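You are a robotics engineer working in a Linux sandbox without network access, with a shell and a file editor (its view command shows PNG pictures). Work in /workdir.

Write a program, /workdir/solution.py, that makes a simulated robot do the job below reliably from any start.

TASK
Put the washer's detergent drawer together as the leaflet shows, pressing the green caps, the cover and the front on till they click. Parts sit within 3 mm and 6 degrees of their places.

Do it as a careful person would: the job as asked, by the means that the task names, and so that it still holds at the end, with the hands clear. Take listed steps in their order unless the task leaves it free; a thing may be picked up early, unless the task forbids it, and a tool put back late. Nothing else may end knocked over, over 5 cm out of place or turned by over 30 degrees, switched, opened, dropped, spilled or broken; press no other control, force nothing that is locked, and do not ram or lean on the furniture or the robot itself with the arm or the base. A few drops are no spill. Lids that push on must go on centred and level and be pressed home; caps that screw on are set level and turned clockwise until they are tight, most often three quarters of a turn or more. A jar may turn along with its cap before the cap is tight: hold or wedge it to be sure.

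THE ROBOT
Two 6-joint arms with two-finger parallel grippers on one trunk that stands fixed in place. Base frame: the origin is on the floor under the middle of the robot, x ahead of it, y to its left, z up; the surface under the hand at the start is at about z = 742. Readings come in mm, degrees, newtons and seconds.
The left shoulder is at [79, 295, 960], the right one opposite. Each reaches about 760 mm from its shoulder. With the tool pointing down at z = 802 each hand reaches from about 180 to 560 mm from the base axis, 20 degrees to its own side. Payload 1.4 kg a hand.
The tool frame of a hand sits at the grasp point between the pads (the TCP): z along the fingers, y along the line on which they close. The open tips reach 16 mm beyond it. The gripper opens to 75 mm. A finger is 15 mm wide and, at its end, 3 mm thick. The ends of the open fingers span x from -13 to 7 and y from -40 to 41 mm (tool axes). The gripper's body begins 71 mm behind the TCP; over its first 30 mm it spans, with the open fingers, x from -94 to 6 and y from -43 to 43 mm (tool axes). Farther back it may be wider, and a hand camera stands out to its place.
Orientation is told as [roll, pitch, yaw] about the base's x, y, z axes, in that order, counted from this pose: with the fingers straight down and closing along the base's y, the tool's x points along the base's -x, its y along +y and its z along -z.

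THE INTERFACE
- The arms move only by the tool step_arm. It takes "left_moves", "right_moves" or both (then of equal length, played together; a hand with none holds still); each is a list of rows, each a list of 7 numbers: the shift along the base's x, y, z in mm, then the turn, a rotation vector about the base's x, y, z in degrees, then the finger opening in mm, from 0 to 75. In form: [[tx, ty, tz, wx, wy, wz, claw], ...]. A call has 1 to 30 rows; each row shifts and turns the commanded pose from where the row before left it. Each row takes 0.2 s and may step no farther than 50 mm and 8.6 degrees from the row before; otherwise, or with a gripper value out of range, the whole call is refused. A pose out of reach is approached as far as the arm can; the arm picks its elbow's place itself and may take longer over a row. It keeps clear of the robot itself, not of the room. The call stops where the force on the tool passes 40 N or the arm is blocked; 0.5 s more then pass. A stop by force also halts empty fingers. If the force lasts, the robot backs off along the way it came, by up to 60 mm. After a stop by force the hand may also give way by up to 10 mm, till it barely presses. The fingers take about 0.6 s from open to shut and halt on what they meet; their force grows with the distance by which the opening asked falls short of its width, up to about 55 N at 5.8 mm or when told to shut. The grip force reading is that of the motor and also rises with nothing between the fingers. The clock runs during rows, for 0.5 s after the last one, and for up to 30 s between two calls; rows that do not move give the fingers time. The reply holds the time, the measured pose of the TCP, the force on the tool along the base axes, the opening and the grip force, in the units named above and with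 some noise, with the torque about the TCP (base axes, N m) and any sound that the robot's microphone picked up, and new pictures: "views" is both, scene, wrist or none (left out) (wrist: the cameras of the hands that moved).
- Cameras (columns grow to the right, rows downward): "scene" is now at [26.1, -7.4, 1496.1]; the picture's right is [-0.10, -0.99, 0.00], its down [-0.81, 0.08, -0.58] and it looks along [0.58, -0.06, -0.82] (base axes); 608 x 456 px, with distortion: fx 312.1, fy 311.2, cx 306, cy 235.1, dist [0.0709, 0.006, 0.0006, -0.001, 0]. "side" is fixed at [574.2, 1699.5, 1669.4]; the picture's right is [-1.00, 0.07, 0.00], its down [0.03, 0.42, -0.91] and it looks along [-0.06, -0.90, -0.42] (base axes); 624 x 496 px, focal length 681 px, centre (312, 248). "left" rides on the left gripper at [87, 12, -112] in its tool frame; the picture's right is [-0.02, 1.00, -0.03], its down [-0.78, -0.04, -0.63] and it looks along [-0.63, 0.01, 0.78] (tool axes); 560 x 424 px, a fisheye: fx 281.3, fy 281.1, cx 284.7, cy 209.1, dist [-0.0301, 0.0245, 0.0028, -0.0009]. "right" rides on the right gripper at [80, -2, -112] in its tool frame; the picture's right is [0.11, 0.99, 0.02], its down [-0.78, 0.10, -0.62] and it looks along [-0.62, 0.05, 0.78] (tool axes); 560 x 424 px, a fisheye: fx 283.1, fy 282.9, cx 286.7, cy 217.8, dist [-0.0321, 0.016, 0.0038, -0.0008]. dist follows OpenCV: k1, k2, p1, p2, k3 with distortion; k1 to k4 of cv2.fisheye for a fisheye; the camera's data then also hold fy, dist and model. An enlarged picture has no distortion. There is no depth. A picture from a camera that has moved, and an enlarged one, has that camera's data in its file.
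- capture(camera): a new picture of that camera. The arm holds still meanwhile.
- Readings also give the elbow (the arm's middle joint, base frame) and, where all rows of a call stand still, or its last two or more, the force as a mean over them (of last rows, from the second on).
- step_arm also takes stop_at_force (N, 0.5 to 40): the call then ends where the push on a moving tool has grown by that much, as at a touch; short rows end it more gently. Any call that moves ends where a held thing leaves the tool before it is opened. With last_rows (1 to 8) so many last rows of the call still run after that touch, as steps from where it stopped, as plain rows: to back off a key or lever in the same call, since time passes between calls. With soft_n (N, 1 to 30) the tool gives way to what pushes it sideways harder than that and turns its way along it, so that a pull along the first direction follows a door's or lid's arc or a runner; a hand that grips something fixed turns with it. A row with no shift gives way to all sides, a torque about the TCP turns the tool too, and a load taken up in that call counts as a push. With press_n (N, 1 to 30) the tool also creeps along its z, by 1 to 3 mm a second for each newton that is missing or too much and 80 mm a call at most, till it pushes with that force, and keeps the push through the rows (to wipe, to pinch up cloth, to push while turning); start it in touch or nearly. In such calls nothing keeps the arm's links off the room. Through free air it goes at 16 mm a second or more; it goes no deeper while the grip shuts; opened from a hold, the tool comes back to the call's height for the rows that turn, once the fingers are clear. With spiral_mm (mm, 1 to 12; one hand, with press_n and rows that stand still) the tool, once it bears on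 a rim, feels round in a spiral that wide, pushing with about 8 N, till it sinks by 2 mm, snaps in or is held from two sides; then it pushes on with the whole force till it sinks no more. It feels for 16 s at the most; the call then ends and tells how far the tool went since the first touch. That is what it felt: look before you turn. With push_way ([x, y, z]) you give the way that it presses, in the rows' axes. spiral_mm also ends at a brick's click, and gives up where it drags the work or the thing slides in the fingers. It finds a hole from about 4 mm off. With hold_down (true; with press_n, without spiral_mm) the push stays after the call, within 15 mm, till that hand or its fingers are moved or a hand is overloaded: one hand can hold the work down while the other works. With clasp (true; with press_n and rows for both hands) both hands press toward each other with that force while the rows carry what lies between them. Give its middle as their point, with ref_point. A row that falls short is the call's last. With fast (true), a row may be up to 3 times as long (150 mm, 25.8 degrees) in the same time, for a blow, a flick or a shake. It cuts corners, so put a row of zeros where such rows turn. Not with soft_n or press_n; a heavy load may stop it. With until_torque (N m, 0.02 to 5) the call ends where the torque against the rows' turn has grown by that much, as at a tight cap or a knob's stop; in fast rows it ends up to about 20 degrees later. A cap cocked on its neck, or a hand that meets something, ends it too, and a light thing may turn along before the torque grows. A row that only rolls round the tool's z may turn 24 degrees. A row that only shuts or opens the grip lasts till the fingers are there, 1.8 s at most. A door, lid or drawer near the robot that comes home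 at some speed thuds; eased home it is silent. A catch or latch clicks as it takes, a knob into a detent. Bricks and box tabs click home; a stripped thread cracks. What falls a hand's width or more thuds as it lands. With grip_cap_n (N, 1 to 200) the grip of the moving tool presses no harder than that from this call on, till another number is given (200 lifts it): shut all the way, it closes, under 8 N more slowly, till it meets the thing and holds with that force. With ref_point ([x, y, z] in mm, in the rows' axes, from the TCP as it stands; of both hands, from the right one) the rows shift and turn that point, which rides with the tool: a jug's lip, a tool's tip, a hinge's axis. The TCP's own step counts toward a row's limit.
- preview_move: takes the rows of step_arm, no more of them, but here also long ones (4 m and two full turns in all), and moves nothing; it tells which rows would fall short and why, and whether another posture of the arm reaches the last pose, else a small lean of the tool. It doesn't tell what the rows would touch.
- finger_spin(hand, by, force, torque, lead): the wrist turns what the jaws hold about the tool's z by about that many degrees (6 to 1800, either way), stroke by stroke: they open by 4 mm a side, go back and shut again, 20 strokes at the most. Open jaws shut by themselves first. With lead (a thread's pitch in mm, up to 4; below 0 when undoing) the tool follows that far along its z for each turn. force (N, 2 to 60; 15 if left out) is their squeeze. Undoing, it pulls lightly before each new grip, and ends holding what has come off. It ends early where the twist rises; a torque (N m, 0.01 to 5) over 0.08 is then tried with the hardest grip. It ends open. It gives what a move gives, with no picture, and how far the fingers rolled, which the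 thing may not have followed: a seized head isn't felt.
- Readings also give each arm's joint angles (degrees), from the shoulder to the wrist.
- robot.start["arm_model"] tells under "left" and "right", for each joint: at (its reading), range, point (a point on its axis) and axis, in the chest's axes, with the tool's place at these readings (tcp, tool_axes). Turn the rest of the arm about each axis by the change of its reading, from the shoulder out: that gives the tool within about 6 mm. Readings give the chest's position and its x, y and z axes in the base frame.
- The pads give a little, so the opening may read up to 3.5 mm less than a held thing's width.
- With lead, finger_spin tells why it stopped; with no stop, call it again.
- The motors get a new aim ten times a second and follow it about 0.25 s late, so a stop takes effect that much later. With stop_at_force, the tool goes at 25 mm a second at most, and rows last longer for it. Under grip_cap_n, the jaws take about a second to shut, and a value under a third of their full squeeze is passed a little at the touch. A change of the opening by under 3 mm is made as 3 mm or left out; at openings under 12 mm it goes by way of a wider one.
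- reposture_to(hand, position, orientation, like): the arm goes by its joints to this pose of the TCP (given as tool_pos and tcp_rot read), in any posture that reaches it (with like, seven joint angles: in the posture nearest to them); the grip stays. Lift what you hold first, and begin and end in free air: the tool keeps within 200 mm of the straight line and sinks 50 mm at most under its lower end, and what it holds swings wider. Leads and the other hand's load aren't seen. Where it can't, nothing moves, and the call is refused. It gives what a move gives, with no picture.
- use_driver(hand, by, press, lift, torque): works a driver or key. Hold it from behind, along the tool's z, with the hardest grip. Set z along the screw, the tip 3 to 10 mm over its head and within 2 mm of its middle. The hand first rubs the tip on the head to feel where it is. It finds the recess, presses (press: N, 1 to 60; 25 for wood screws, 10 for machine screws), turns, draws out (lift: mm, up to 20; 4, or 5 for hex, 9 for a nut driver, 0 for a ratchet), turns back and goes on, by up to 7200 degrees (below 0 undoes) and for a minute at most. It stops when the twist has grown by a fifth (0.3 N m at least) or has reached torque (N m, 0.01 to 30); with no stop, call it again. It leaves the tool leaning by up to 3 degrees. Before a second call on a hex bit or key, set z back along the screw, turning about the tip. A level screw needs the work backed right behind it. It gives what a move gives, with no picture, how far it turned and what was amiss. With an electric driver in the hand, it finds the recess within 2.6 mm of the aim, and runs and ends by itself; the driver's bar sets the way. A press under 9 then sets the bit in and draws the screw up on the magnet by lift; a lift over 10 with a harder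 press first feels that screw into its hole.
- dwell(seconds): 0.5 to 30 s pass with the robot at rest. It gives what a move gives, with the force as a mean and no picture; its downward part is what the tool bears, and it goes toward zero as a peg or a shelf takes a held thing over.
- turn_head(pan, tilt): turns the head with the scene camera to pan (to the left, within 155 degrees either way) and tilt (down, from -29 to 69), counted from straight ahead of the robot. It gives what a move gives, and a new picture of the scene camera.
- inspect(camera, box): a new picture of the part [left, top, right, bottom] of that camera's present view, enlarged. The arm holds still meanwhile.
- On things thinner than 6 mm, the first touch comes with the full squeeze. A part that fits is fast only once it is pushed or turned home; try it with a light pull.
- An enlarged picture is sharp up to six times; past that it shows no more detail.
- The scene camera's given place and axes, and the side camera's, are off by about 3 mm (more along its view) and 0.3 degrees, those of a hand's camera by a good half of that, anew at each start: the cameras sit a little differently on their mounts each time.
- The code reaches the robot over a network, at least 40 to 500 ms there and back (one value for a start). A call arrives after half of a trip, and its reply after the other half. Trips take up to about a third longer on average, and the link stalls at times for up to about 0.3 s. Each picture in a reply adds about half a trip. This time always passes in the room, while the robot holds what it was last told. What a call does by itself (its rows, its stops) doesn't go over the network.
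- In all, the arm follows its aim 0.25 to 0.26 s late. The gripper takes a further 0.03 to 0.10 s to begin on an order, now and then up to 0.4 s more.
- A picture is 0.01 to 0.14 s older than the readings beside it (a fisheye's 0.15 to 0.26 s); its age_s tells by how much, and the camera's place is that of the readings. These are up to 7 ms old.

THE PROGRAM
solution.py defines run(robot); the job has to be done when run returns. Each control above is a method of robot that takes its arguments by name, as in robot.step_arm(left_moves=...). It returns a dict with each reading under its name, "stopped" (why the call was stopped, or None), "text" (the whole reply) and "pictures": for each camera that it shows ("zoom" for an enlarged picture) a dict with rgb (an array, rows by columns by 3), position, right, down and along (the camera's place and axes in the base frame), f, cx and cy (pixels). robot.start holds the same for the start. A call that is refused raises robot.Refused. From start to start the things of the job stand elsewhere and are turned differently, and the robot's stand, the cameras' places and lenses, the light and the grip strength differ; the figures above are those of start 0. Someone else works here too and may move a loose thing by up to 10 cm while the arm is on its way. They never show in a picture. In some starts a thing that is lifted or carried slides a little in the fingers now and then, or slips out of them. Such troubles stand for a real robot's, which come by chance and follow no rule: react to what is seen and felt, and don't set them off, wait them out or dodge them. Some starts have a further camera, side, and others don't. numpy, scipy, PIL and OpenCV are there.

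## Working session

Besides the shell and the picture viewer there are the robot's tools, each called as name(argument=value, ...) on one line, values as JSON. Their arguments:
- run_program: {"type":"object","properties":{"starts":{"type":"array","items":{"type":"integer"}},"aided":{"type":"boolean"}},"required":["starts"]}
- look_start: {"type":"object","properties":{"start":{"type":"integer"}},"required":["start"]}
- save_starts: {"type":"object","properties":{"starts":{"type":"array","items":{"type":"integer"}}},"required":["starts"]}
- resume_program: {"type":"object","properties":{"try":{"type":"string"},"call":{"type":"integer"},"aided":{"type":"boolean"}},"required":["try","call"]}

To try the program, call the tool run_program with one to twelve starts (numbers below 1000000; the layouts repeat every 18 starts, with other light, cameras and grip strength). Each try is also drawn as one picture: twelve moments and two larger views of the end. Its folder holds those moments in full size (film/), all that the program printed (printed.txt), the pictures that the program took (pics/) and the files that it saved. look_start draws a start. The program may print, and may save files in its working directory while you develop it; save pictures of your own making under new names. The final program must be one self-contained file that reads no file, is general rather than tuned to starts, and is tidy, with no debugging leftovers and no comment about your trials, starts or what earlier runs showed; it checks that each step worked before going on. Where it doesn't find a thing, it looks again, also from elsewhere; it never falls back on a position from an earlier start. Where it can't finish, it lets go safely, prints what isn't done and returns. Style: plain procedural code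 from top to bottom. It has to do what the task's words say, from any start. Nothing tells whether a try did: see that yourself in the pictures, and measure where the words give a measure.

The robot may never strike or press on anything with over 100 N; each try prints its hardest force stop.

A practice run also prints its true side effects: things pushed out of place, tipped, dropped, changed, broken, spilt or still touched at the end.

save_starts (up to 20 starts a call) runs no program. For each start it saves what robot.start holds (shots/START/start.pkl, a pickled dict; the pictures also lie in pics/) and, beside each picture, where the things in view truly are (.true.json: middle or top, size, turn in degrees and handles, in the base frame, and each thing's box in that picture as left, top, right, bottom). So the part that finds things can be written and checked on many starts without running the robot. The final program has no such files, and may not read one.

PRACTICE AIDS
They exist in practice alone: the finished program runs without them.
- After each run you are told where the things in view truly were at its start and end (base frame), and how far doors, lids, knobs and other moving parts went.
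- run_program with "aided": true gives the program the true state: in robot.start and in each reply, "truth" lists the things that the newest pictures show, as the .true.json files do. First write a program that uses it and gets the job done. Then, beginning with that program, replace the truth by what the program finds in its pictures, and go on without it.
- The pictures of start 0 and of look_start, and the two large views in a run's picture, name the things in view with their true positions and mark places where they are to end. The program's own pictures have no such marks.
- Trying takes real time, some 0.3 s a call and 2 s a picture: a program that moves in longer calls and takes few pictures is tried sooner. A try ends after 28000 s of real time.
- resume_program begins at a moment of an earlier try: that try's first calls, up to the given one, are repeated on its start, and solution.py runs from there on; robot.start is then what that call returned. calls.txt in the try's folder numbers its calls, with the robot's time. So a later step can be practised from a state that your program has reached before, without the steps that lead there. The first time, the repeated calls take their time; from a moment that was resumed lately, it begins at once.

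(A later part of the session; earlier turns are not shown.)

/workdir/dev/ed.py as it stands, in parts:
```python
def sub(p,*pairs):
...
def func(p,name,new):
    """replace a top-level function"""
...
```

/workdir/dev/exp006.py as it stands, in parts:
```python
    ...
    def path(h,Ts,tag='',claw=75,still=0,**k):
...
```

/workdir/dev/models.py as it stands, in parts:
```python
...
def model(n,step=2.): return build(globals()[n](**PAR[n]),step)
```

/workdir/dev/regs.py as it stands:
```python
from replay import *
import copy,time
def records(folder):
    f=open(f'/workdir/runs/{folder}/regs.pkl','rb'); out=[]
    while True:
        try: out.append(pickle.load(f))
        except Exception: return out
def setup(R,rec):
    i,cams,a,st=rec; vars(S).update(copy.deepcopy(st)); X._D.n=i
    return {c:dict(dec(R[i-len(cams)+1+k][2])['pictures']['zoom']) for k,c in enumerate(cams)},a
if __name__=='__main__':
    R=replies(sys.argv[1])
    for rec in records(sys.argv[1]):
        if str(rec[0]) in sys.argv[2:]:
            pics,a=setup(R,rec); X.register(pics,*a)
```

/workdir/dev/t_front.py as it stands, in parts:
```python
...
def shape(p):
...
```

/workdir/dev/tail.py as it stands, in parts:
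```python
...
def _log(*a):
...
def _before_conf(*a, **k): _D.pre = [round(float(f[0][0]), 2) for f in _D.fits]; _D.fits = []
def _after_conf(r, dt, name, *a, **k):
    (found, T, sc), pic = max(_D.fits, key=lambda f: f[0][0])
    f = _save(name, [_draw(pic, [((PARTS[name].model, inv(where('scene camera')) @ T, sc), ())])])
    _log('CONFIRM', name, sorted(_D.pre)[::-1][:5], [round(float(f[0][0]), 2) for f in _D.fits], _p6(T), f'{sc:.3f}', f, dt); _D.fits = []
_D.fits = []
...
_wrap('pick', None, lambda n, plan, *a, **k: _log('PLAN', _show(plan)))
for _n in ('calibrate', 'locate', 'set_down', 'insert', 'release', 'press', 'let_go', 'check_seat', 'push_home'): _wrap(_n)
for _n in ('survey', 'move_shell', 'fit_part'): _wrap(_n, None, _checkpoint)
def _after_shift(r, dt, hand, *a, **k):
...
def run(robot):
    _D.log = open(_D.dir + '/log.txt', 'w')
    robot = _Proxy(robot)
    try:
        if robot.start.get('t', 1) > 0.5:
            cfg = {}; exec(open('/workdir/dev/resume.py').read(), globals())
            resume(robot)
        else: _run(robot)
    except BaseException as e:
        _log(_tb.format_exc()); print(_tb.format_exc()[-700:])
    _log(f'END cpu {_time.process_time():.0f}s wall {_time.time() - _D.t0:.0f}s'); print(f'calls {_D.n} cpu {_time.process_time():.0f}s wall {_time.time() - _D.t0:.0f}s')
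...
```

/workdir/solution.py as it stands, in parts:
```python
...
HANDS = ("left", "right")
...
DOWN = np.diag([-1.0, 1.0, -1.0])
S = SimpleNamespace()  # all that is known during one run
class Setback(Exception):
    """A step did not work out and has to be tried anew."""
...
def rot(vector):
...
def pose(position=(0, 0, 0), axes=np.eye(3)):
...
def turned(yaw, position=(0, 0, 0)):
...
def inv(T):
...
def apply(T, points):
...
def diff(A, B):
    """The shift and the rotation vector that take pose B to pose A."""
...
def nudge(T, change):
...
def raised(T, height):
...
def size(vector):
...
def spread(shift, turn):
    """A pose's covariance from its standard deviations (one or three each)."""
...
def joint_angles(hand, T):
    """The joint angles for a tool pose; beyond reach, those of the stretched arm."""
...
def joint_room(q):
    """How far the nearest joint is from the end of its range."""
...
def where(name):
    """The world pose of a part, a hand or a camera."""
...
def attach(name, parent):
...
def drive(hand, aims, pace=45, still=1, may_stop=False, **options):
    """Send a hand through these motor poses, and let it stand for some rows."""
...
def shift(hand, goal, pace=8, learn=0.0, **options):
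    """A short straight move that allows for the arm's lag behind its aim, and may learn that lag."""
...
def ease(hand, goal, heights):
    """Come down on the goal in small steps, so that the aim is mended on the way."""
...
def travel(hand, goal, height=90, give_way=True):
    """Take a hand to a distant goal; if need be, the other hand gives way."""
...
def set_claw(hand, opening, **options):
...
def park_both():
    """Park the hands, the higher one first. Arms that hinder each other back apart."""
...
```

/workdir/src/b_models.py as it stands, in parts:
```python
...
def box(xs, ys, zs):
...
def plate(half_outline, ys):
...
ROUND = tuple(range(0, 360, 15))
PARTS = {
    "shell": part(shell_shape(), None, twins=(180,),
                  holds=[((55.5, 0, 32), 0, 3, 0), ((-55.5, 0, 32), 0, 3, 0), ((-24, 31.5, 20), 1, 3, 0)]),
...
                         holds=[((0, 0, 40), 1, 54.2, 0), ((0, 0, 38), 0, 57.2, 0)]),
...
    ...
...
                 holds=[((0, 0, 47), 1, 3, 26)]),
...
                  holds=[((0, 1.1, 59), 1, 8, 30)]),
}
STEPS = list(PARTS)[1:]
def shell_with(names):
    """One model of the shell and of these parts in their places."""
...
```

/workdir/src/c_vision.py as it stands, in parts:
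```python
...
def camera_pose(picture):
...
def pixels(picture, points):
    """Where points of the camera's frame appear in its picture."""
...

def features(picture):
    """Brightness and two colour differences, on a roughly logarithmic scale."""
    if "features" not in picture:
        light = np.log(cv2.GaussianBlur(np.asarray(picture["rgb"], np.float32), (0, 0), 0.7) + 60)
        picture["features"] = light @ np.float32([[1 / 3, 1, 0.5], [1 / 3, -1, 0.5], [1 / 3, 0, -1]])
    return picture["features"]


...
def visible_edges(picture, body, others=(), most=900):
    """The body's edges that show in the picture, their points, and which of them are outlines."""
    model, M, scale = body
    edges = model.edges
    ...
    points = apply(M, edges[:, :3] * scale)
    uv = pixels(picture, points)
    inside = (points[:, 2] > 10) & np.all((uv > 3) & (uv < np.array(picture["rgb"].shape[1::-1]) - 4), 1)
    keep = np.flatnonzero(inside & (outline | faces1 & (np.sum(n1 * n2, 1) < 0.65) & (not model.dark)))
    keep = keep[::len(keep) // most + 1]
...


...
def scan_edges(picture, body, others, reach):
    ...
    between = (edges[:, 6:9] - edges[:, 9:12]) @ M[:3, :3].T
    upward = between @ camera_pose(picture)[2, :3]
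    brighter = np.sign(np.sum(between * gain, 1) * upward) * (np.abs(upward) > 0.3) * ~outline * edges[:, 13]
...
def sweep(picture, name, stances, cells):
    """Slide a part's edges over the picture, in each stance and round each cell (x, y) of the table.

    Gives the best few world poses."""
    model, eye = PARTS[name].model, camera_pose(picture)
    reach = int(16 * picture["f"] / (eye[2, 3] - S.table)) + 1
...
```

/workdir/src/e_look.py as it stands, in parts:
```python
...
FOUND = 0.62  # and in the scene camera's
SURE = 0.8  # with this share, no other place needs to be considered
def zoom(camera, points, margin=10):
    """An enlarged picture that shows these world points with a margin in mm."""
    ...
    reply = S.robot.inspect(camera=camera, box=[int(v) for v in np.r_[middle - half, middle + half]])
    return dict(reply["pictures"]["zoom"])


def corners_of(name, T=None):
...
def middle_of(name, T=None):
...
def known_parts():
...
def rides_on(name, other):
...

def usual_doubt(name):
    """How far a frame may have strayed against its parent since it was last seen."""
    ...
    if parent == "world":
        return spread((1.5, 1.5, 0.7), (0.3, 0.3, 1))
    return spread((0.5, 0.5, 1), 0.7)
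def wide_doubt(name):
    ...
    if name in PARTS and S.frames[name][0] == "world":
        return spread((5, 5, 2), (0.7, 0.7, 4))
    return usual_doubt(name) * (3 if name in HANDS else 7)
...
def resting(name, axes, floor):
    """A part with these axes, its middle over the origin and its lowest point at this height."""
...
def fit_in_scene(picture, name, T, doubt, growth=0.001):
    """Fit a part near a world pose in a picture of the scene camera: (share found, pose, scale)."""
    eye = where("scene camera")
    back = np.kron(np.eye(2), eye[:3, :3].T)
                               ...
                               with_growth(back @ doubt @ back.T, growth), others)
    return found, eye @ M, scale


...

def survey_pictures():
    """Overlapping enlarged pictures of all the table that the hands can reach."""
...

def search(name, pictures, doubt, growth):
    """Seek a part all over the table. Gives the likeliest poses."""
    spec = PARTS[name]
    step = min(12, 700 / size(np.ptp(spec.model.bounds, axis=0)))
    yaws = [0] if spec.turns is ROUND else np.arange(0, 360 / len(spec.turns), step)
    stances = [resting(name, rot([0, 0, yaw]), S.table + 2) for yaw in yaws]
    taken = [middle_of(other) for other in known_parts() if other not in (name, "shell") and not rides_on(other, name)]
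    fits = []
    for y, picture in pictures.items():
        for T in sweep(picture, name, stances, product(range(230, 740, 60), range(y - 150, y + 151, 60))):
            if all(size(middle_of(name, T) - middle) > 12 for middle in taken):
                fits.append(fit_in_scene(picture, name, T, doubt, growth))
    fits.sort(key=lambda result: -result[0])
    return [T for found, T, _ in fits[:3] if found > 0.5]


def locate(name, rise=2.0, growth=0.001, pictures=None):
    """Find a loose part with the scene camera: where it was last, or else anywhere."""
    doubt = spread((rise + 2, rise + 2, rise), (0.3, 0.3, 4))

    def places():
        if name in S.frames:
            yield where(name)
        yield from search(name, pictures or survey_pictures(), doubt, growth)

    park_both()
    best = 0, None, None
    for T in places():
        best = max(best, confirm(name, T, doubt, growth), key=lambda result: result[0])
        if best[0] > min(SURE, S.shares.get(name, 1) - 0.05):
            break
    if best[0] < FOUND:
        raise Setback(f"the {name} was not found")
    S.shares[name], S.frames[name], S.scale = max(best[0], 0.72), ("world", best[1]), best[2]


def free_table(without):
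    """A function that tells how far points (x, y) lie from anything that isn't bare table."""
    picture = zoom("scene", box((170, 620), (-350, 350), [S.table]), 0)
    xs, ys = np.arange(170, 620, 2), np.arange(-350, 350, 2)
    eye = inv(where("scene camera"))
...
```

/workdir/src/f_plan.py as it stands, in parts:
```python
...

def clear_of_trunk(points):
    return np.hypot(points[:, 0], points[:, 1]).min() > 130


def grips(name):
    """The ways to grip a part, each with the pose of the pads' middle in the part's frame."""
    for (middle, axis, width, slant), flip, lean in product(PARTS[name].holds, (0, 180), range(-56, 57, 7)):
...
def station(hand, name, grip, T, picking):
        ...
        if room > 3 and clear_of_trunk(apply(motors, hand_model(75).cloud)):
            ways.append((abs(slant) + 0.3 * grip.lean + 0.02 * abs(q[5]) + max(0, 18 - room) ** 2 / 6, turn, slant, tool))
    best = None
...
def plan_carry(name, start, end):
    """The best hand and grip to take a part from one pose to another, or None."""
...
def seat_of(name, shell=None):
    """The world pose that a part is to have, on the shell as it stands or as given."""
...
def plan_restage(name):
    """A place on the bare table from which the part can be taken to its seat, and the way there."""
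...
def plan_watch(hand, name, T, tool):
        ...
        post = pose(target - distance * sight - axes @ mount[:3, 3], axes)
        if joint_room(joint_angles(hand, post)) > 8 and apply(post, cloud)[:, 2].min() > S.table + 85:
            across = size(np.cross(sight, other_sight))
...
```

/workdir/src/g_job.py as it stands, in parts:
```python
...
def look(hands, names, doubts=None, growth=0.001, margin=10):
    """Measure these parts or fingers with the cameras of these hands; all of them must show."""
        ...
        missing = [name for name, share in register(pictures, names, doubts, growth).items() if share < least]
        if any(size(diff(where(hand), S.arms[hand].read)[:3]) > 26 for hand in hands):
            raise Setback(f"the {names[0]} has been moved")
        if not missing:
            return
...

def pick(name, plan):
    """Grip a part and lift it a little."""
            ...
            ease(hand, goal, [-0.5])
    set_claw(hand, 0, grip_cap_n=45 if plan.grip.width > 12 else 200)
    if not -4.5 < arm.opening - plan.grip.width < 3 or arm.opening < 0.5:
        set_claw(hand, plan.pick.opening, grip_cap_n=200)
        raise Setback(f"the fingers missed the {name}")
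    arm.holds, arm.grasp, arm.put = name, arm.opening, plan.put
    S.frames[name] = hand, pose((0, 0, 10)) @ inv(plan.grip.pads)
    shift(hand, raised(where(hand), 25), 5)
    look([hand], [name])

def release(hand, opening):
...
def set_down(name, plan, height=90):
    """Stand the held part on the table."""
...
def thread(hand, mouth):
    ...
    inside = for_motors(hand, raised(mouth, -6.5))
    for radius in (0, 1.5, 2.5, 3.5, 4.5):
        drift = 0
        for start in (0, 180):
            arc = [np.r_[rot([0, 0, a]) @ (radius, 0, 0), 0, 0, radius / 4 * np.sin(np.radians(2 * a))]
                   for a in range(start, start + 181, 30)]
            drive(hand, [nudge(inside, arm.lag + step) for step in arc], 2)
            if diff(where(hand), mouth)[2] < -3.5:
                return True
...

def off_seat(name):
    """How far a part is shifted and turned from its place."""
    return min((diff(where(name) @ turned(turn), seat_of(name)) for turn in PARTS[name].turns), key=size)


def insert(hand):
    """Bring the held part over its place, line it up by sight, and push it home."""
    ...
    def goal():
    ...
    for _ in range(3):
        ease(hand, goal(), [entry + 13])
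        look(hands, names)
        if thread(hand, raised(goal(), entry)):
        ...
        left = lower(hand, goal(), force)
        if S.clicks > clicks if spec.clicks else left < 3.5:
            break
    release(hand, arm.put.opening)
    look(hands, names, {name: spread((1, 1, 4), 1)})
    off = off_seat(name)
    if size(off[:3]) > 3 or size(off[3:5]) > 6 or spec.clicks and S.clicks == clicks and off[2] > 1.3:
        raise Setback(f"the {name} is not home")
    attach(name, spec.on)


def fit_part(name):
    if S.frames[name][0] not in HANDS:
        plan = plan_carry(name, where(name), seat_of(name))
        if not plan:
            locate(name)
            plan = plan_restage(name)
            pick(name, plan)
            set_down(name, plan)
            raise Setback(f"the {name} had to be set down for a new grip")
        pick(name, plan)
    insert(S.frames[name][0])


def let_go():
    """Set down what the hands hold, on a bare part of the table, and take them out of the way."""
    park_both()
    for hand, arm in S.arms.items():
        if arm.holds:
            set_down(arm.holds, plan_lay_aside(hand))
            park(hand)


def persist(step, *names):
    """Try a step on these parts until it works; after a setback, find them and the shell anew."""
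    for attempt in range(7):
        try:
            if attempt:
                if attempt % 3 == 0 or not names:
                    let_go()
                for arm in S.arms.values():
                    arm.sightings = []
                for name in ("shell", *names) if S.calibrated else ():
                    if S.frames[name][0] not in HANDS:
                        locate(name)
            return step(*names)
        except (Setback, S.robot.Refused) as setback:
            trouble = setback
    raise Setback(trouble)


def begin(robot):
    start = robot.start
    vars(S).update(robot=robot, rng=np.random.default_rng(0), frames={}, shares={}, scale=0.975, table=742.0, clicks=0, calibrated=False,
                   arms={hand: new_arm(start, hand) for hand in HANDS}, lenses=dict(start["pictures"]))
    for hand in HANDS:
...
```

View /tmp/c.png

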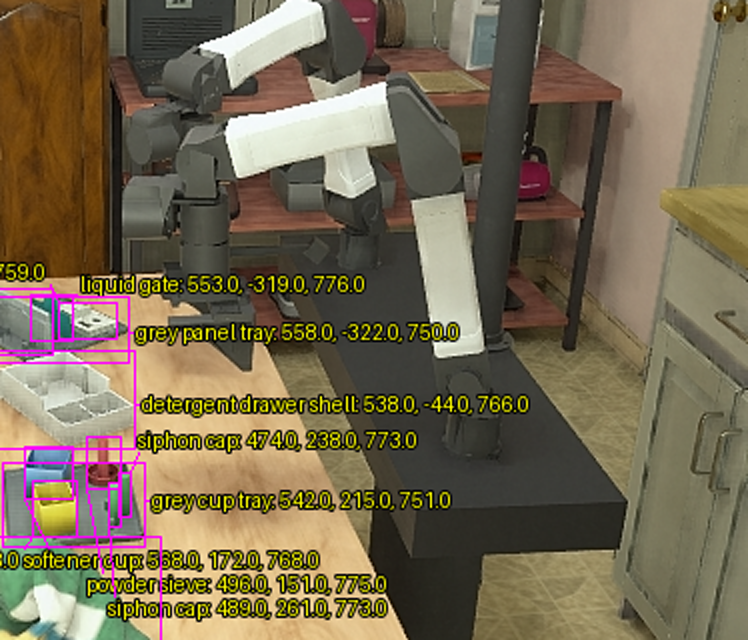

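```bash
cd /workdir; cat > /tmp/e.py <<'E'
import sys; sys.path.insert(0,'/workdir/dev')
from ed import *
func('f_plan.py','clear_of_trunk','''
def clear_of_trunk(points):
    """Whether these points keep off the robot's mast and off the plate that carries its arms."""
    x, y, z = points.T
    return not np.any((np.hypot(x, y) < 130) | (x < 172) & (z < 905))
''')
sub('f_plan.py',"        if joint_room(joint_angles(hand, post)) > 8 and apply(post, cloud)[:, 2].min() > S.table + 85:",
"""        nearest, _, lowest = apply(post, cloud).min(0)
        if nearest > 70 and lowest > S.table + 85 and joint_room(joint_angles(hand, post)) > 8:""",
"ways.append((abs(slant) + 0.3","ways.append((abs(slant) + slant ** 2 / 10 + 0.3")
sub('b_models.py',"1, 3, 26)","1, 3, 34)","1, 8, 30)","1, 8, 34)")
sub('c_vision.py','upward = between @ camera_pose(picture)[2, :3]','upward = between @ picture["eye"][2, :3]',
'model, eye = PARTS[name].model, camera_pose(picture)','model, eye = PARTS[name].model, picture["eye"]',
'''    uv = pixels(picture, points)
    inside = (points[:, 2] > 10) & np.all((uv > 3) & (uv < np.array(picture["rgb"].shape[1::-1]) - 4), 1)
    keep = np.flatnonzero(inside & (outline''','''    keep = np.flatnonzero(in_frame(picture, points) & (outline''',
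"def features(",'''def in_frame(picture, points):
    uv = pixels(picture, points)
    return (points[:, 2] > 10) & np.all((uv > 3) & (uv < np.array(picture["rgb"].shape[1::-1]) - 4), 1)


def features(''')
sub('e_look.py','return dict(reply["pictures"]["zoom"])','return dict(reply["pictures"]["zoom"], eye=where(camera + " camera"))',
'''        return spread((1.5, 1.5, 0.7), (0.3, 0.3, 1))''','''        return spread((1.5, 1.5, 0.7), (wobble(name), wobble(name), 1))''',
"spread((5, 5, 2), (0.7, 0.7, 4))","spread((5, 5, 2), (2 * wobble(name), 2 * wobble(name), 4))",
"def usual_doubt(",'''def wobble(name):
    """How far a part may be tilted from the way it was last seen: the plates can lean in their holders."""
    return 2.5 if name in S.frames and name in ("gate", "front") else 0.3


def usual_doubt(''',
'''    """Fit a part near a world pose in a picture of the scene camera: (share found, pose, scale)."""
    eye = where("scene camera")''','''    """Fit a part near a world pose: (share found, pose, scale)."""
    eye = picture["eye"]''',
"    return found, eye @ M, scale\n","    return found * in_frame(picture, corners_of(name, M)).all(), eye @ M, scale\n")
func('e_look.py','confirm','''
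def confirm(camera, name, T, doubt, growth):
    """Look closely for a part near T: (share found, pose, scale)."""
    picture = zoom(camera, corners_of(name, T), 25)
    fits = [fit_in_scene(picture, name, T @ turned(turn), doubt, growth) for turn in (0, *PARTS[name].twins) * 2]
    return max(fits, key=lambda result: result[0])
''')
func('e_look.py','survey_pictures','''
def survey_pictures(camera="scene", strips=(0, 360, -360)):
    """Overlapping enlarged pictures of the table, in strips round these values of y."""
    return {y: zoom(camera, box((220, 740), (y - 250, y + 250), [S.table + 20]), 0) for y in strips}
''')
func('e_look.py','search','''
def search(name, pictures, doubt, growth):
    """Seek a part all over the table. Gives the likeliest poses."""
    spec = PARTS[name]
    step = min(12, 700 / size(np.ptp(spec.model.bounds, axis=0)))
    yaws = [0] if spec.turns is ROUND else np.arange(S.rng.uniform(0, step), 360 / len(spec.turns), step)
    stances = [resting(name, rot([0, 0, yaw]), S.table + 2) for yaw in yaws]
    taken = [middle_of(other) for other in known_parts() if other not in (name, "shell") and not rides_on(other, name)]
    fits = [fit_in_scene(picture, name, T, doubt, growth) for y, picture in pictures.items()
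            for T in sweep(picture, name, stances, product(range(230, 740, 60), range(y - 150, y + 151, 60)))]
    places = []
    for found, T, _ in sorted(fits, key=lambda result: -result[0]):
        if found > 0.5 and all(size(middle_of(name, T) - middle) > 12 for middle in taken):
            taken.append(middle_of(name, T))
            places.append(T)
    return places[:4]
''')
func('e_look.py','locate','''
def locate(name, rise=2.0, growth=0.001, pictures=None):
    """Find a loose part: where it was last, else anywhere in the scene camera's view, else from the hands."""
    doubt = spread((rise + 2, rise + 2, rise), (wobble(name), wobble(name), 4))

    def places():
        if name in S.frames:
            yield "scene", where(name)
        yield from product(["scene"], search(name, pictures or survey_pictures(), doubt, growth))
        for hand, side in zip(HANDS, (1, -1)):
            if best[0] < FOUND and not S.arms[hand].holds:
                travel(hand, pose((300, 200 * side, S.table + 290), DOWN))
                yield from product([hand], search(name, survey_pictures(hand, (60 * side, 360 * side)), doubt, growth))

    park_both()
    best = 0, None, None
    for camera, T in places():
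        best = max(best, confirm(camera, name, T, doubt, growth), key=lambda result: result[0])
        if best[0] > min(SURE, S.shares.get(name, 1) - 0.05):
            break
    if best[0] < FOUND:
        raise Setback(f"the {name} was not found")
    S.shares[name], S.frames[name], S.scale = max(best[0], 0.72), ("world", best[1]), best[2]
''')
sub('g_job.py','''        if any(size(diff(where(hand), S.arms[hand].read)[:3]) > 26 for hand in hands):
            raise Setback(f"the {names[0]} has been moved")
''','',
'''    set_claw(hand, 0, grip_cap_n=45 if plan.grip.width > 12 else 200)
''','''    set_claw(hand, 0, grip_cap_n=45 if plan.grip.width > 12 else 200)
    held = pose((0, 0, 10)) @ inv(plan.grip.pads)
    if abs(plan.pick.slant) > 6:
        unjam(hand, where(name) @ turned(plan.pick.turn), held)
''','''    S.frames[name] = hand, pose((0, 0, 10)) @ inv(plan.grip.pads)
    shift(hand, raised(where(hand), 25), 5)
''','''    S.frames[name] = hand, held
    shift(hand, raised(where(hand), 25 + abs(plan.pick.slant)), 5)
''',
"def pick(name, plan):",'''def unjam(hand, plate, held):
    """A far plate is gripped aslant and binds in its holder. Set it upright again, and for that
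    draw it nearer; its tray comes along, by 28 mm in all."""
    inward = -plate[:3, 1] * [1, 1, 0] * np.sign(plate[:3, 1] @ (plate[:3, 3] - S.arms[hand].base))
    draw, S.tray_room = pose(inward * S.tray_room), 0
    shift(hand, draw @ raised(plate, 1) @ held, 3)
    for name in known_parts():
        if name in ("gate", "front") and size(diff(where(name), plate)[:3]) < 100:
            S.frames[name] = "world", draw @ where(name)


def pick(name, plan):''',
'''    for radius in (0, 1.5, 2.5, 3.5, 4.5):
        drift = 0
        for start in (0, 180):
            arc = [np.r_[rot([0, 0, a]) @ (radius, 0, 0), 0, 0, radius / 4 * np.sin(np.radians(2 * a))]
                   for a in range(start, start + 181, 30)]
            drive(hand, [nudge(inside, arm.lag + step) for step in arc], 2)
''','''    for k, radius in enumerate((0, 1.5, 2, 2.5, 3.5, 4.5)):
        drift = 0
        for start in (110 * k, 110 * k + 180):
            arc = [nudge(inside, arm.lag + np.r_[rot([0, 0, a]) @ (radius, 0, 0), 0, 0, radius / 4 * np.sin(np.radians(2 * a))])
                   for a in range(start, start + 181, 30)]
            drive(hand, [raised(arc[0], 8 * (0 < radius < 3)), *arc], 2)
''',
"calibrated=False,\n                   arms","\n                   calibrated=False, tray_room=28, arms",
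"clicks=0, \n","clicks=0,\n",
"    start = robot.start\n","    start = robot.start\n    PARTS[\"shell\"].model = shell_with([])\n")
func('g_job.py','off_seat','''
def off_seat(name):
    """How far a part's middle is shifted from its place, and how far the part is turned."""
    turn = min((diff(where(name) @ turned(turn), seat_of(name))[3:] for turn in PARTS[name].turns), key=size)
    return np.r_[middle_of(name) - middle_of(name, seat_of(name)), turn]
''')
sub('g_job.py','''        ease(hand, goal(), [entry + 13])
''','''        ease(hand, goal(), [height for height in (66, 56) if entry + 16 < height < off_seat(name)[2]] + [entry + 13])
''','''        if S.clicks > clicks if spec.clicks else left < 3.5:
            break
    release(hand, arm.put.opening)
    look(hands, names, {name: spread((1, 1, 4), 1)})
    off = off_seat(name)
    if size(off[:3]) > 3 or size(off[3:5]) > 6 or spec.clicks and S.clicks == clicks and off[2] > 1.3:
        raise Setback(f"the {name} is not home")
    attach(name, spec.on)
''','''        if S.clicks > clicks if spec.clicks else left < 3.5:
            break
    else:
        look(hands, names)
        if off_seat(name)[2] > 1.2:
            raise Setback(f"the {name} does not go home")
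    release(hand, arm.put.opening)
    if S.clicks > clicks:
        S.frames[name] = spec.on, pose(np.multiply(spec.seat, S.scale))
    look(hands, names, {"shell": spread((2.5, 2.5, 0.5), (0.3, 0.3, 1)), name: spread((1, 1, 3), 1)})
    if S.clicks == clicks and (size(off_seat(name)[:3]) > 4 or size(off_seat(name)[3:5]) > 6):
        raise Setback(f"the {name} is not in its place")
    attach(name, spec.on)
''')
func('g_job.py','fit_part','''
def fit_part(name):
    if S.frames[name][0] == "world" and (PARTS[name].clicks or size(off_seat(name)[:3]) > 3):
        plan = plan_carry(name, where(name), seat_of(name))
        if not plan:
            locate(name)
            plan = plan_restage(name)
            pick(name, plan)
            set_down(name, plan)
            raise Setback(f"the {name} had to be set down for a new grip")
        pick(name, plan)
    if S.frames[name][0] in HANDS:
        insert(S.frames[name][0])
    # Once the cover holds the cups, the shell and all that is in it are seen as one body.
    fitted = STEPS[:STEPS.index(name) + 1]
    if "cover" in fitted:
        PARTS["shell"].model = shell_with(fitted)
        S.frames = {other: frame for other, frame in S.frames.items() if other not in fitted}
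    else:
        attach(name, PARTS[name].on)
''')
func('g_job.py','persist','''
def persist(step, *names):
    """Try a step on these parts until it works. After a setback, forget what the hands learnt
    during it, and find the parts and the shell anew."""
    learnt = {hand: (arm.sightings, arm.weights) for hand, arm in S.arms.items()}
    for attempt in range(8):
        try:
            if attempt:
                for hand, arm in S.arms.items():
                    arm.sightings, arm.weights = learnt[hand] if attempt < 5 else ([], None)
                if attempt % 3 == 0 or not names:
                    let_go()
                for name in ("shell", *names) if S.calibrated else ():
                    if S.frames[name][0] == "world":
                        locate(name)
            return step(*names)
        except (Setback, S.robot.Refused) as setback:
            trouble = setback
    raise Setback(trouble)
''')
sub('/workdir/dev/tail.py',"def _after_conf(r, dt, name,","def _after_conf(r, dt, cam, name,","inv(where('scene camera')) @ T, sc)","inv(pic['eye']) @ T, sc)","_log('CONFIRM', name,","_log('CONFIRM', name, cam,","'let_go', ","'let_go', 'unjam', ")
sub('/workdir/dev/regs.py',"['pictures']['zoom'])","['pictures']['zoom'],eye=where(c+' camera'))")
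E
python3 /tmp/e.py; ./mk.sh; cat dev/t_scene.py | head -40; python3 -c "
import solution as X,time
t=time.time(); m=X.shell_with(X.STEPS); print(time.time()-t,len(m.planes),len(m.edges))
import resource; print(resource.getrusage(0).ru_maxrss/1e3)"
```

```text
1591 solution.py
import sys,time,pickle; sys.path[:0]=['/workdir','/workdir/dev']
import solution as X, data, numpy as np
from solution import *
N={'shell':('shell',3),'softener cup':('blue',4),'bleach cup':('yellow',4),'first cap':('cap',4),'second cap':('cap',4),'sieve':('sieve',4),'cover':('cover',5),'gate':('gate',5),'front':('front',5)}
X._D.log=sys.stdout; X._D.dir='/tmp/o'
for st in map(int,sys.argv[1:]):
    d=f'/workdir/runs/004_start{st}/pics/'
    sc=data.load(d+'002_scene.png'); tr=data.truth(st)
    import json; tj=json.load(open(f'/workdir/runs/004_start{st}/truth.json'))
    vars(S).update(rng=np.random.default_rng(0),frames={'scene camera':('world',camera_pose(sc))},scale=np.load('/workdir/dev/scales.npy')[st%18],table=742.)
    for name,(k,i) in N.items():
        pic=data.load(d+f'00{i}_zoom.png'); X.zoom=lambda *a,**k:pic
        ok=X.search(name,{int(tr[k]['centre'][1]):pic},*((8,) if name=='shell' else ()))
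        if name=='shell' and ok: S.table=where('shell')[2,3]
        print('   TRUE',tr[k]['centre'],tr[k]['yaw'])
1.3690061569213867 1440 8778
533.656
```

```bash
cd /workdir && wc -l src/*.py && cat src/a_geo.py src/b_models.py
```

```text
   77 src/a_geo.py
  181 src/b_models.py
  226 src/c_vision.py
  280 src/d_arm.py
  263 src/e_look.py
  170 src/f_plan.py
  290 src/g_job.py
 1487 total
"""Put the washer's detergent drawer together.

Every part has a small solid model whose edges are fitted to enlarged pictures.
The shell is first set where both arms reach it. Then, in the leaflet's order, one
hand brings each part while the other hand's camera watches from the side.
Lengths are in mm, angles in degrees, and poses are 4 x 4 matrices.
"""
from functools import lru_cache
from itertools import product
from types import SimpleNamespace

import cv2
import numpy as np
from scipy.spatial import ConvexHull, cKDTree
from scipy.spatial.transform import Rotation

HANDS = ("left", "right")
OTHER = {"left": "right", "right": "left"}
DOWN = np.diag([-1.0, 1.0, -1.0])
S = SimpleNamespace()  # all that is known during one run


class Setback(Exception):
    """A step did not work out and has to be tried anew."""


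# ---------------------------------------------------------------- poses

def rot(vector):
    return cv2.Rodrigues(np.radians(np.asarray(vector, float)))[0]


def pose(position=(0, 0, 0), axes=np.eye(3)):
    T = np.eye(4)
    T[:3, :3], T[:3, 3] = axes, position
    return T


def turned(yaw, position=(0, 0, 0)):
    return pose(position, rot([0, 0, yaw]))


def inv(T):
    return pose(-T[:3, :3].T @ T[:3, 3], T[:3, :3].T)


def apply(T, points):
    return np.asarray(points, float) @ T[:3, :3].T + T[:3, 3]


def diff(A, B):
    """The shift and the rotation vector that take pose B to pose A."""
    turn = Rotation.from_matrix(A[:3, :3] @ B[:3, :3].T).as_rotvec(degrees=True)
    return np.r_[A[:3, 3] - B[:3, 3], turn]


def nudge(T, change):
    return pose(T[:3, 3] + change[:3], rot(change[3:6]) @ T[:3, :3])


def raised(T, height):
    return pose((0, 0, height)) @ T


def size(vector):
    return float(np.linalg.norm(vector))


def unit(vectors):
    return vectors / (np.linalg.norm(vectors, axis=-1, keepdims=True) + 1e-12)


def spread(shift, turn):
    """A pose's covariance from its standard deviations (one or three each)."""
    return np.diag(np.r_[np.ones(3) * shift, np.ones(3) * turn] ** 2)


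# ---------------------------------------------------------------- shapes
# A shape is a list of convex solids, each given by its corners. A part's origin is the
# middle of its foot; when it is in its place, its y axis points to the drawer's back.

def box(xs, ys, zs):
    return np.array(list(product(xs, ys, zs)), float)


def bevelled(xs, ys, zs, bevel):
    x, y, z = [(min(v) + bevel, max(v) - bevel) for v in (xs, ys, zs)]
    return np.vstack([box(xs, y, z), box(x, ys, z), box(x, y, zs)])


def plate(half_outline, ys):
    return np.vstack([box((-x, x), ys, [z]) for x, z in half_outline])


def lathe(x, y, profile, sides=24):
    a = np.arange(sides) * 2 * np.pi / sides
    return np.vstack([np.c_[x + r * np.cos(a), y + r * np.sin(a), 0 * a + z] for r, z in profile])


def tube(half_x, half_y, radius, section, steps):
    """A wall of the given cross-section round a rectangle with rounded corners."""
    cuts = []
    for k, (sx, sy) in enumerate(((1, 1), (-1, 1), (-1, -1), (1, -1))):
        for a in np.pi / 2 * (k + np.arange(steps + (half_x > radius)) / steps):
            cuts.append([(sx * (half_x - radius) + (radius + out) * np.cos(a),
                          sy * (half_y - radius) + (radius + out) * np.sin(a), z) for out, z in section])
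    # Each piece reaches a hair into the next, so that their joint is one of its own edges.
    return [np.vstack([a, b, b + 0.1 * unit(c - b)]) for a, b, c in zip(*(np.roll(cuts, -k, 0) for k in range(3)))]


def shell_shape():
    solids = [box((-57, 57), (-88, 91), (0, 3)), plate([(64, 0), (64, 46), (61.7, 50)], (-91, -88)),
              box((-57, 57), (88, 91), (0, 34)), box((-57, 57), (30, 33), (0, 34)),
              box((4, 7), (30, 91), (0, 34)), lathe(0, -60, [(3.85, 2), (3.85, 22.6), (3.05, 24.1)])]
    for s in (-1, 1):
        solids += [box((54 * s, 57 * s), (-88, 28), (0, 50)), box((54 * s, 57 * s), (28, 91), (0, 34))]
        for k in (-1, 1):
            solids.append(np.vstack([box((49 * s, 54 * s), (1.9 * k - 30, 5 * k - 30), (2, 43)),
                                     box((49 * s, 54 * s), (3.9 * k - 30, 5 * k - 30), [47])]))
    return solids


def cup_shape(half_x):
    section = [(-1.1, 0), (-0.2, 1.3), (0, 45.6), (-0.4, 46), (-1.5, 46), (-1.9, 45.6), (-2.1, 0)]
    return tube(half_x, 27.1, 4, section, 3) + [box((1.8 - half_x, half_x - 1.8), (-25.3, 25.3), (1, 2)),
                                                lathe(0, 10, [(3.8, 1), (3.8, 38.1), (3.2, 40.1)])]


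def cap_shape():
    return [lathe(0, 0, [(7.3, 0), (7.4, 0.8), (7.4, 53.6), (6.6, 55.6)], 32)]


def sieve_shape():
    return tube(23.1, 23.1, 23.1, [(0, 0), (0, 11.8), (-2.8, 11.8), (-2.8, 0)], 10) + [
        lathe(0, 0, [(22, 0), (22, 2)]), lathe(0, 0, [(7.55, 1), (7.55, 57.8), (6.65, 60)], 32)]


def gate_shape():
    return [plate([(51, 0), (53.5, 3), (53.5, 43.9)], (-1.5, 1.5)), plate([(20, 43.9), (16, 61.9)], (-1.5, 1.5))]


def cover_shape():
    """Its holes are drawn as very thin solids on the top."""
    solids = [box((-57, 57), (-30.6, 30.6), (0, 10.6)), bevelled((0.8, 5.2), (-17.7, 17.7), (8, 26.6), 0.6)]
    for x in (-25, 30.5):
        solids += [lathe(x, 10, [(8.75, 10.6), (8.75, 10.65)]), box((x - 14.7, x + 14.7), (-21.8, -8.2), (10.6, 10.65))]
    return solids


def front_shape():
    solids = [bevelled((-71, 71), (-2.8, 5.1), (0, 66), 1.3), bevelled((-29.5, 29.5), (-11.7, -1), (37.5, 46.5), 1.3),
              box((-70.4, 70.4), (4, 12.1), (49.5, 53.5))]
    for s in (-1, 1):
        solids += [box((64.5 * s, 70.4 * s), (4, 9.5), (0, 50)),
                   np.vstack([box((58.3 * s, 70.4 * s), (9.4, 12.1), (4, 50)), box((58.3 * s, 70.4 * s), (10.7, 12.1), [0])])]
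    return solids


def hand_shape(opening):
    """Fingers, gripper body, wrist and camera, in the tool frame."""
    sections = [(14.3, -5.3, 5.5, 0, 2.4), (8, -11.2, 5.7, 0, 3.5), (0, -18.8, 5.9, 0.15, 4.7), (-15, -31.7, 6.3, 0.95, 7.4),
                (-30, -44.6, 6.3, 1.8, 14.3), (-45, -58, 6.3, 2.5, 21.4), (-62, -94, 6.3, 3, 35), (-78, -94, 6.3, 3, 35)]
    solids = [box((-94, 6), (-44, 44), (-101, -71)), lathe(-44, 0, [(33, -101), (40, -230)], 8),
              box((70, 100), (-18, 22), (-130, -100)), box((-20, 75), (-4, 10), (-123, -111))]
    for s in (-1, 1):
        cuts = [box((x0, x1), (s * (opening / 2 + y0), s * (opening / 2 + y1)), [z]) for z, x0, x1, y0, y1 in sections]
        solids += [np.vstack(pair) for pair in zip(cuts, cuts[1:])]
    return solids


def distance_to(model, points):
    """How far each point lies outside the model (below zero: inside)."""
    heights = points @ model.planes[:, :3].T + model.planes[:, 3]
    return np.maximum.reduceat(heights, model.first, axis=1).min(1)


def build(solids, step=2.0):
    """A model: the solids' face planes, and points along their outer edges.

    A row of its edges holds a point, the edge's direction, the normals of the two faces,
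    a weight, and -1 at a hole or else 1."""
    planes, first, rows = [], [], []
    for corners in solids:
        hull = ConvexHull(corners)
        first.append(sum(map(len, planes)))
        planes.append(np.unique(hull.equations.round(6), axis=0))
        solid = 1 if np.ptp(corners[:, 2]) > 0.1 else -1
        for (face, k), neighbour in np.ndenumerate(hull.neighbors):
            n1, n2 = hull.equations[[face, neighbour], :3]
            if neighbour > face and n1 @ n2 < 0.9999:
                a, b = corners[np.delete(hull.simplices[face], k)]
                count = max(1, round(size(b - a) / step))
                rest = np.r_[unit(b - a), n1, n2, min(1, size(b - a) / step), solid]
                rows.append(np.c_[a + np.outer(np.arange(count) + 0.5, b - a) / count, np.tile(rest, (count, 1))])
    edges = np.vstack(rows)
    model = SimpleNamespace(planes=np.vstack(planes), first=np.array(first), corners=np.vstack(solids), dark=False)
    points, n1, n2 = edges[:, :3], edges[:, 6:9], edges[:, 9:12]
    cosine = np.sum(n1 * n2, 1, keepdims=True)
    probes = [0.02 * unit(a - cosine * b) - 0.001 * b for a, b in ((n1, n2), (n2, n1))]
    model.edges = edges[np.all([distance_to(model, points + s * p) > 0 for p in probes for s in (1, -1)], 0)]
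    cloud = np.vstack([model.corners, points])
    model.cloud = cloud[np.unique(np.round(cloud / 7), axis=0, return_index=True)[1]]
    model.bounds = np.array([model.corners.min(0), model.corners.max(0)])
    return model


@lru_cache(None)
def hand_model(opening, with_camera=True):
    solids = hand_shape(opening)
    model = build(solids if with_camera else solids[:2] + solids[4:])
    model.edges, model.dark = model.edges[model.edges[:, 2] > -22], True
    return model


# ---------------------------------------------------------------- parts
# hue: the range of its colour (None: white or grey); turns: the turns about z that leave it alike;
# twins: turns that look nearly alike; on, seat: what it goes on, and
# where; entry: how far above the seat it first meets that; clicks: it has to be pressed home;
# holds: for each way to grip it the middle of the pads, the axis on which they close, its width
# there, and how far the fingers may lean sideways.

def part(shape, hue, holds, turns=(0,), twins=(), on="shell", seat=None, entry=0, clicks=False):
    return SimpleNamespace(shape=shape, model=build(shape), hue=hue, holds=holds, turns=turns, twins=twins,
                           on=on, seat=seat, entry=entry, clicks=clicks)


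ROUND = tuple(range(0, 360, 15))
PARTS = {
    "shell": part(shell_shape(), None, twins=(180,),
                  holds=[((55.5, 0, 32), 0, 3, 0), ((-55.5, 0, 32), 0, 3, 0), ((-24, 31.5, 20), 1, 3, 0)]),
    "softener cup": part(cup_shape(28.6), (170, 255), twins=(90, 180, 270), seat=(-25, 60.5, 3.7), entry=30,
                         holds=[((0, 0, 40), 1, 54.2, 0), ((0, 0, 38), 0, 57.2, 0)]),
    "bleach cup": part(cup_shape(23.1), (25, 85), twins=(90, 180, 270), seat=(30.5, 60.5, 3.7), entry=30,
                       holds=[((0, 0, 40), 1, 54.2, 0), ((0, 0, 38), 0, 46.2, 0)]),
    "first cap": part(cap_shape(), (75, 175), turns=ROUND, on="softener cup", seat=(0, 10, 7.2), entry=33,
                      clicks=True, holds=[((0, 0, 46), 1, 15, 0)]),
    "second cap": part(cap_shape(), (75, 175), turns=ROUND, on="bleach cup", seat=(0, 10, 7.2), entry=33,
                       clicks=True, holds=[((0, 0, 46), 1, 15, 0)]),
    "cover": part(cover_shape(), None, twins=(180,), seat=(0, 60.5, 42.9), entry=15, clicks=True,
                  holds=[((3, 0, 19.5), 0, 4.6, 0)]),
    "sieve": part(sieve_shape(), (-30, 26), turns=ROUND, seat=(0, -60, 4.2), entry=20,
                  holds=[((0, 0, 49), 1, 15, 0)]),
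    "gate": part(gate_shape(), (130, 215), turns=(0, 180), seat=(0, -30, 4.1), entry=45,
                 holds=[((0, 0, 47), 1, 3, 34)]),
    "front": part(front_shape(), None, twins=(180,), seat=(0, -97.1, 1.1), entry=49.2, clicks=True,
                  holds=[((0, 1.1, 59), 1, 8, 34)]),
}
STEPS = list(PARTS)[1:]


def shell_with(names):
    """One model of the shell and of these parts in their places."""
    def place(name):
        return 0 if name == "shell" else np.add(PARTS[name].seat, place(PARTS[name].on))

    return build([solid + place(name) for name in ("shell", *names) for solid in PARTS[name].shape])
```

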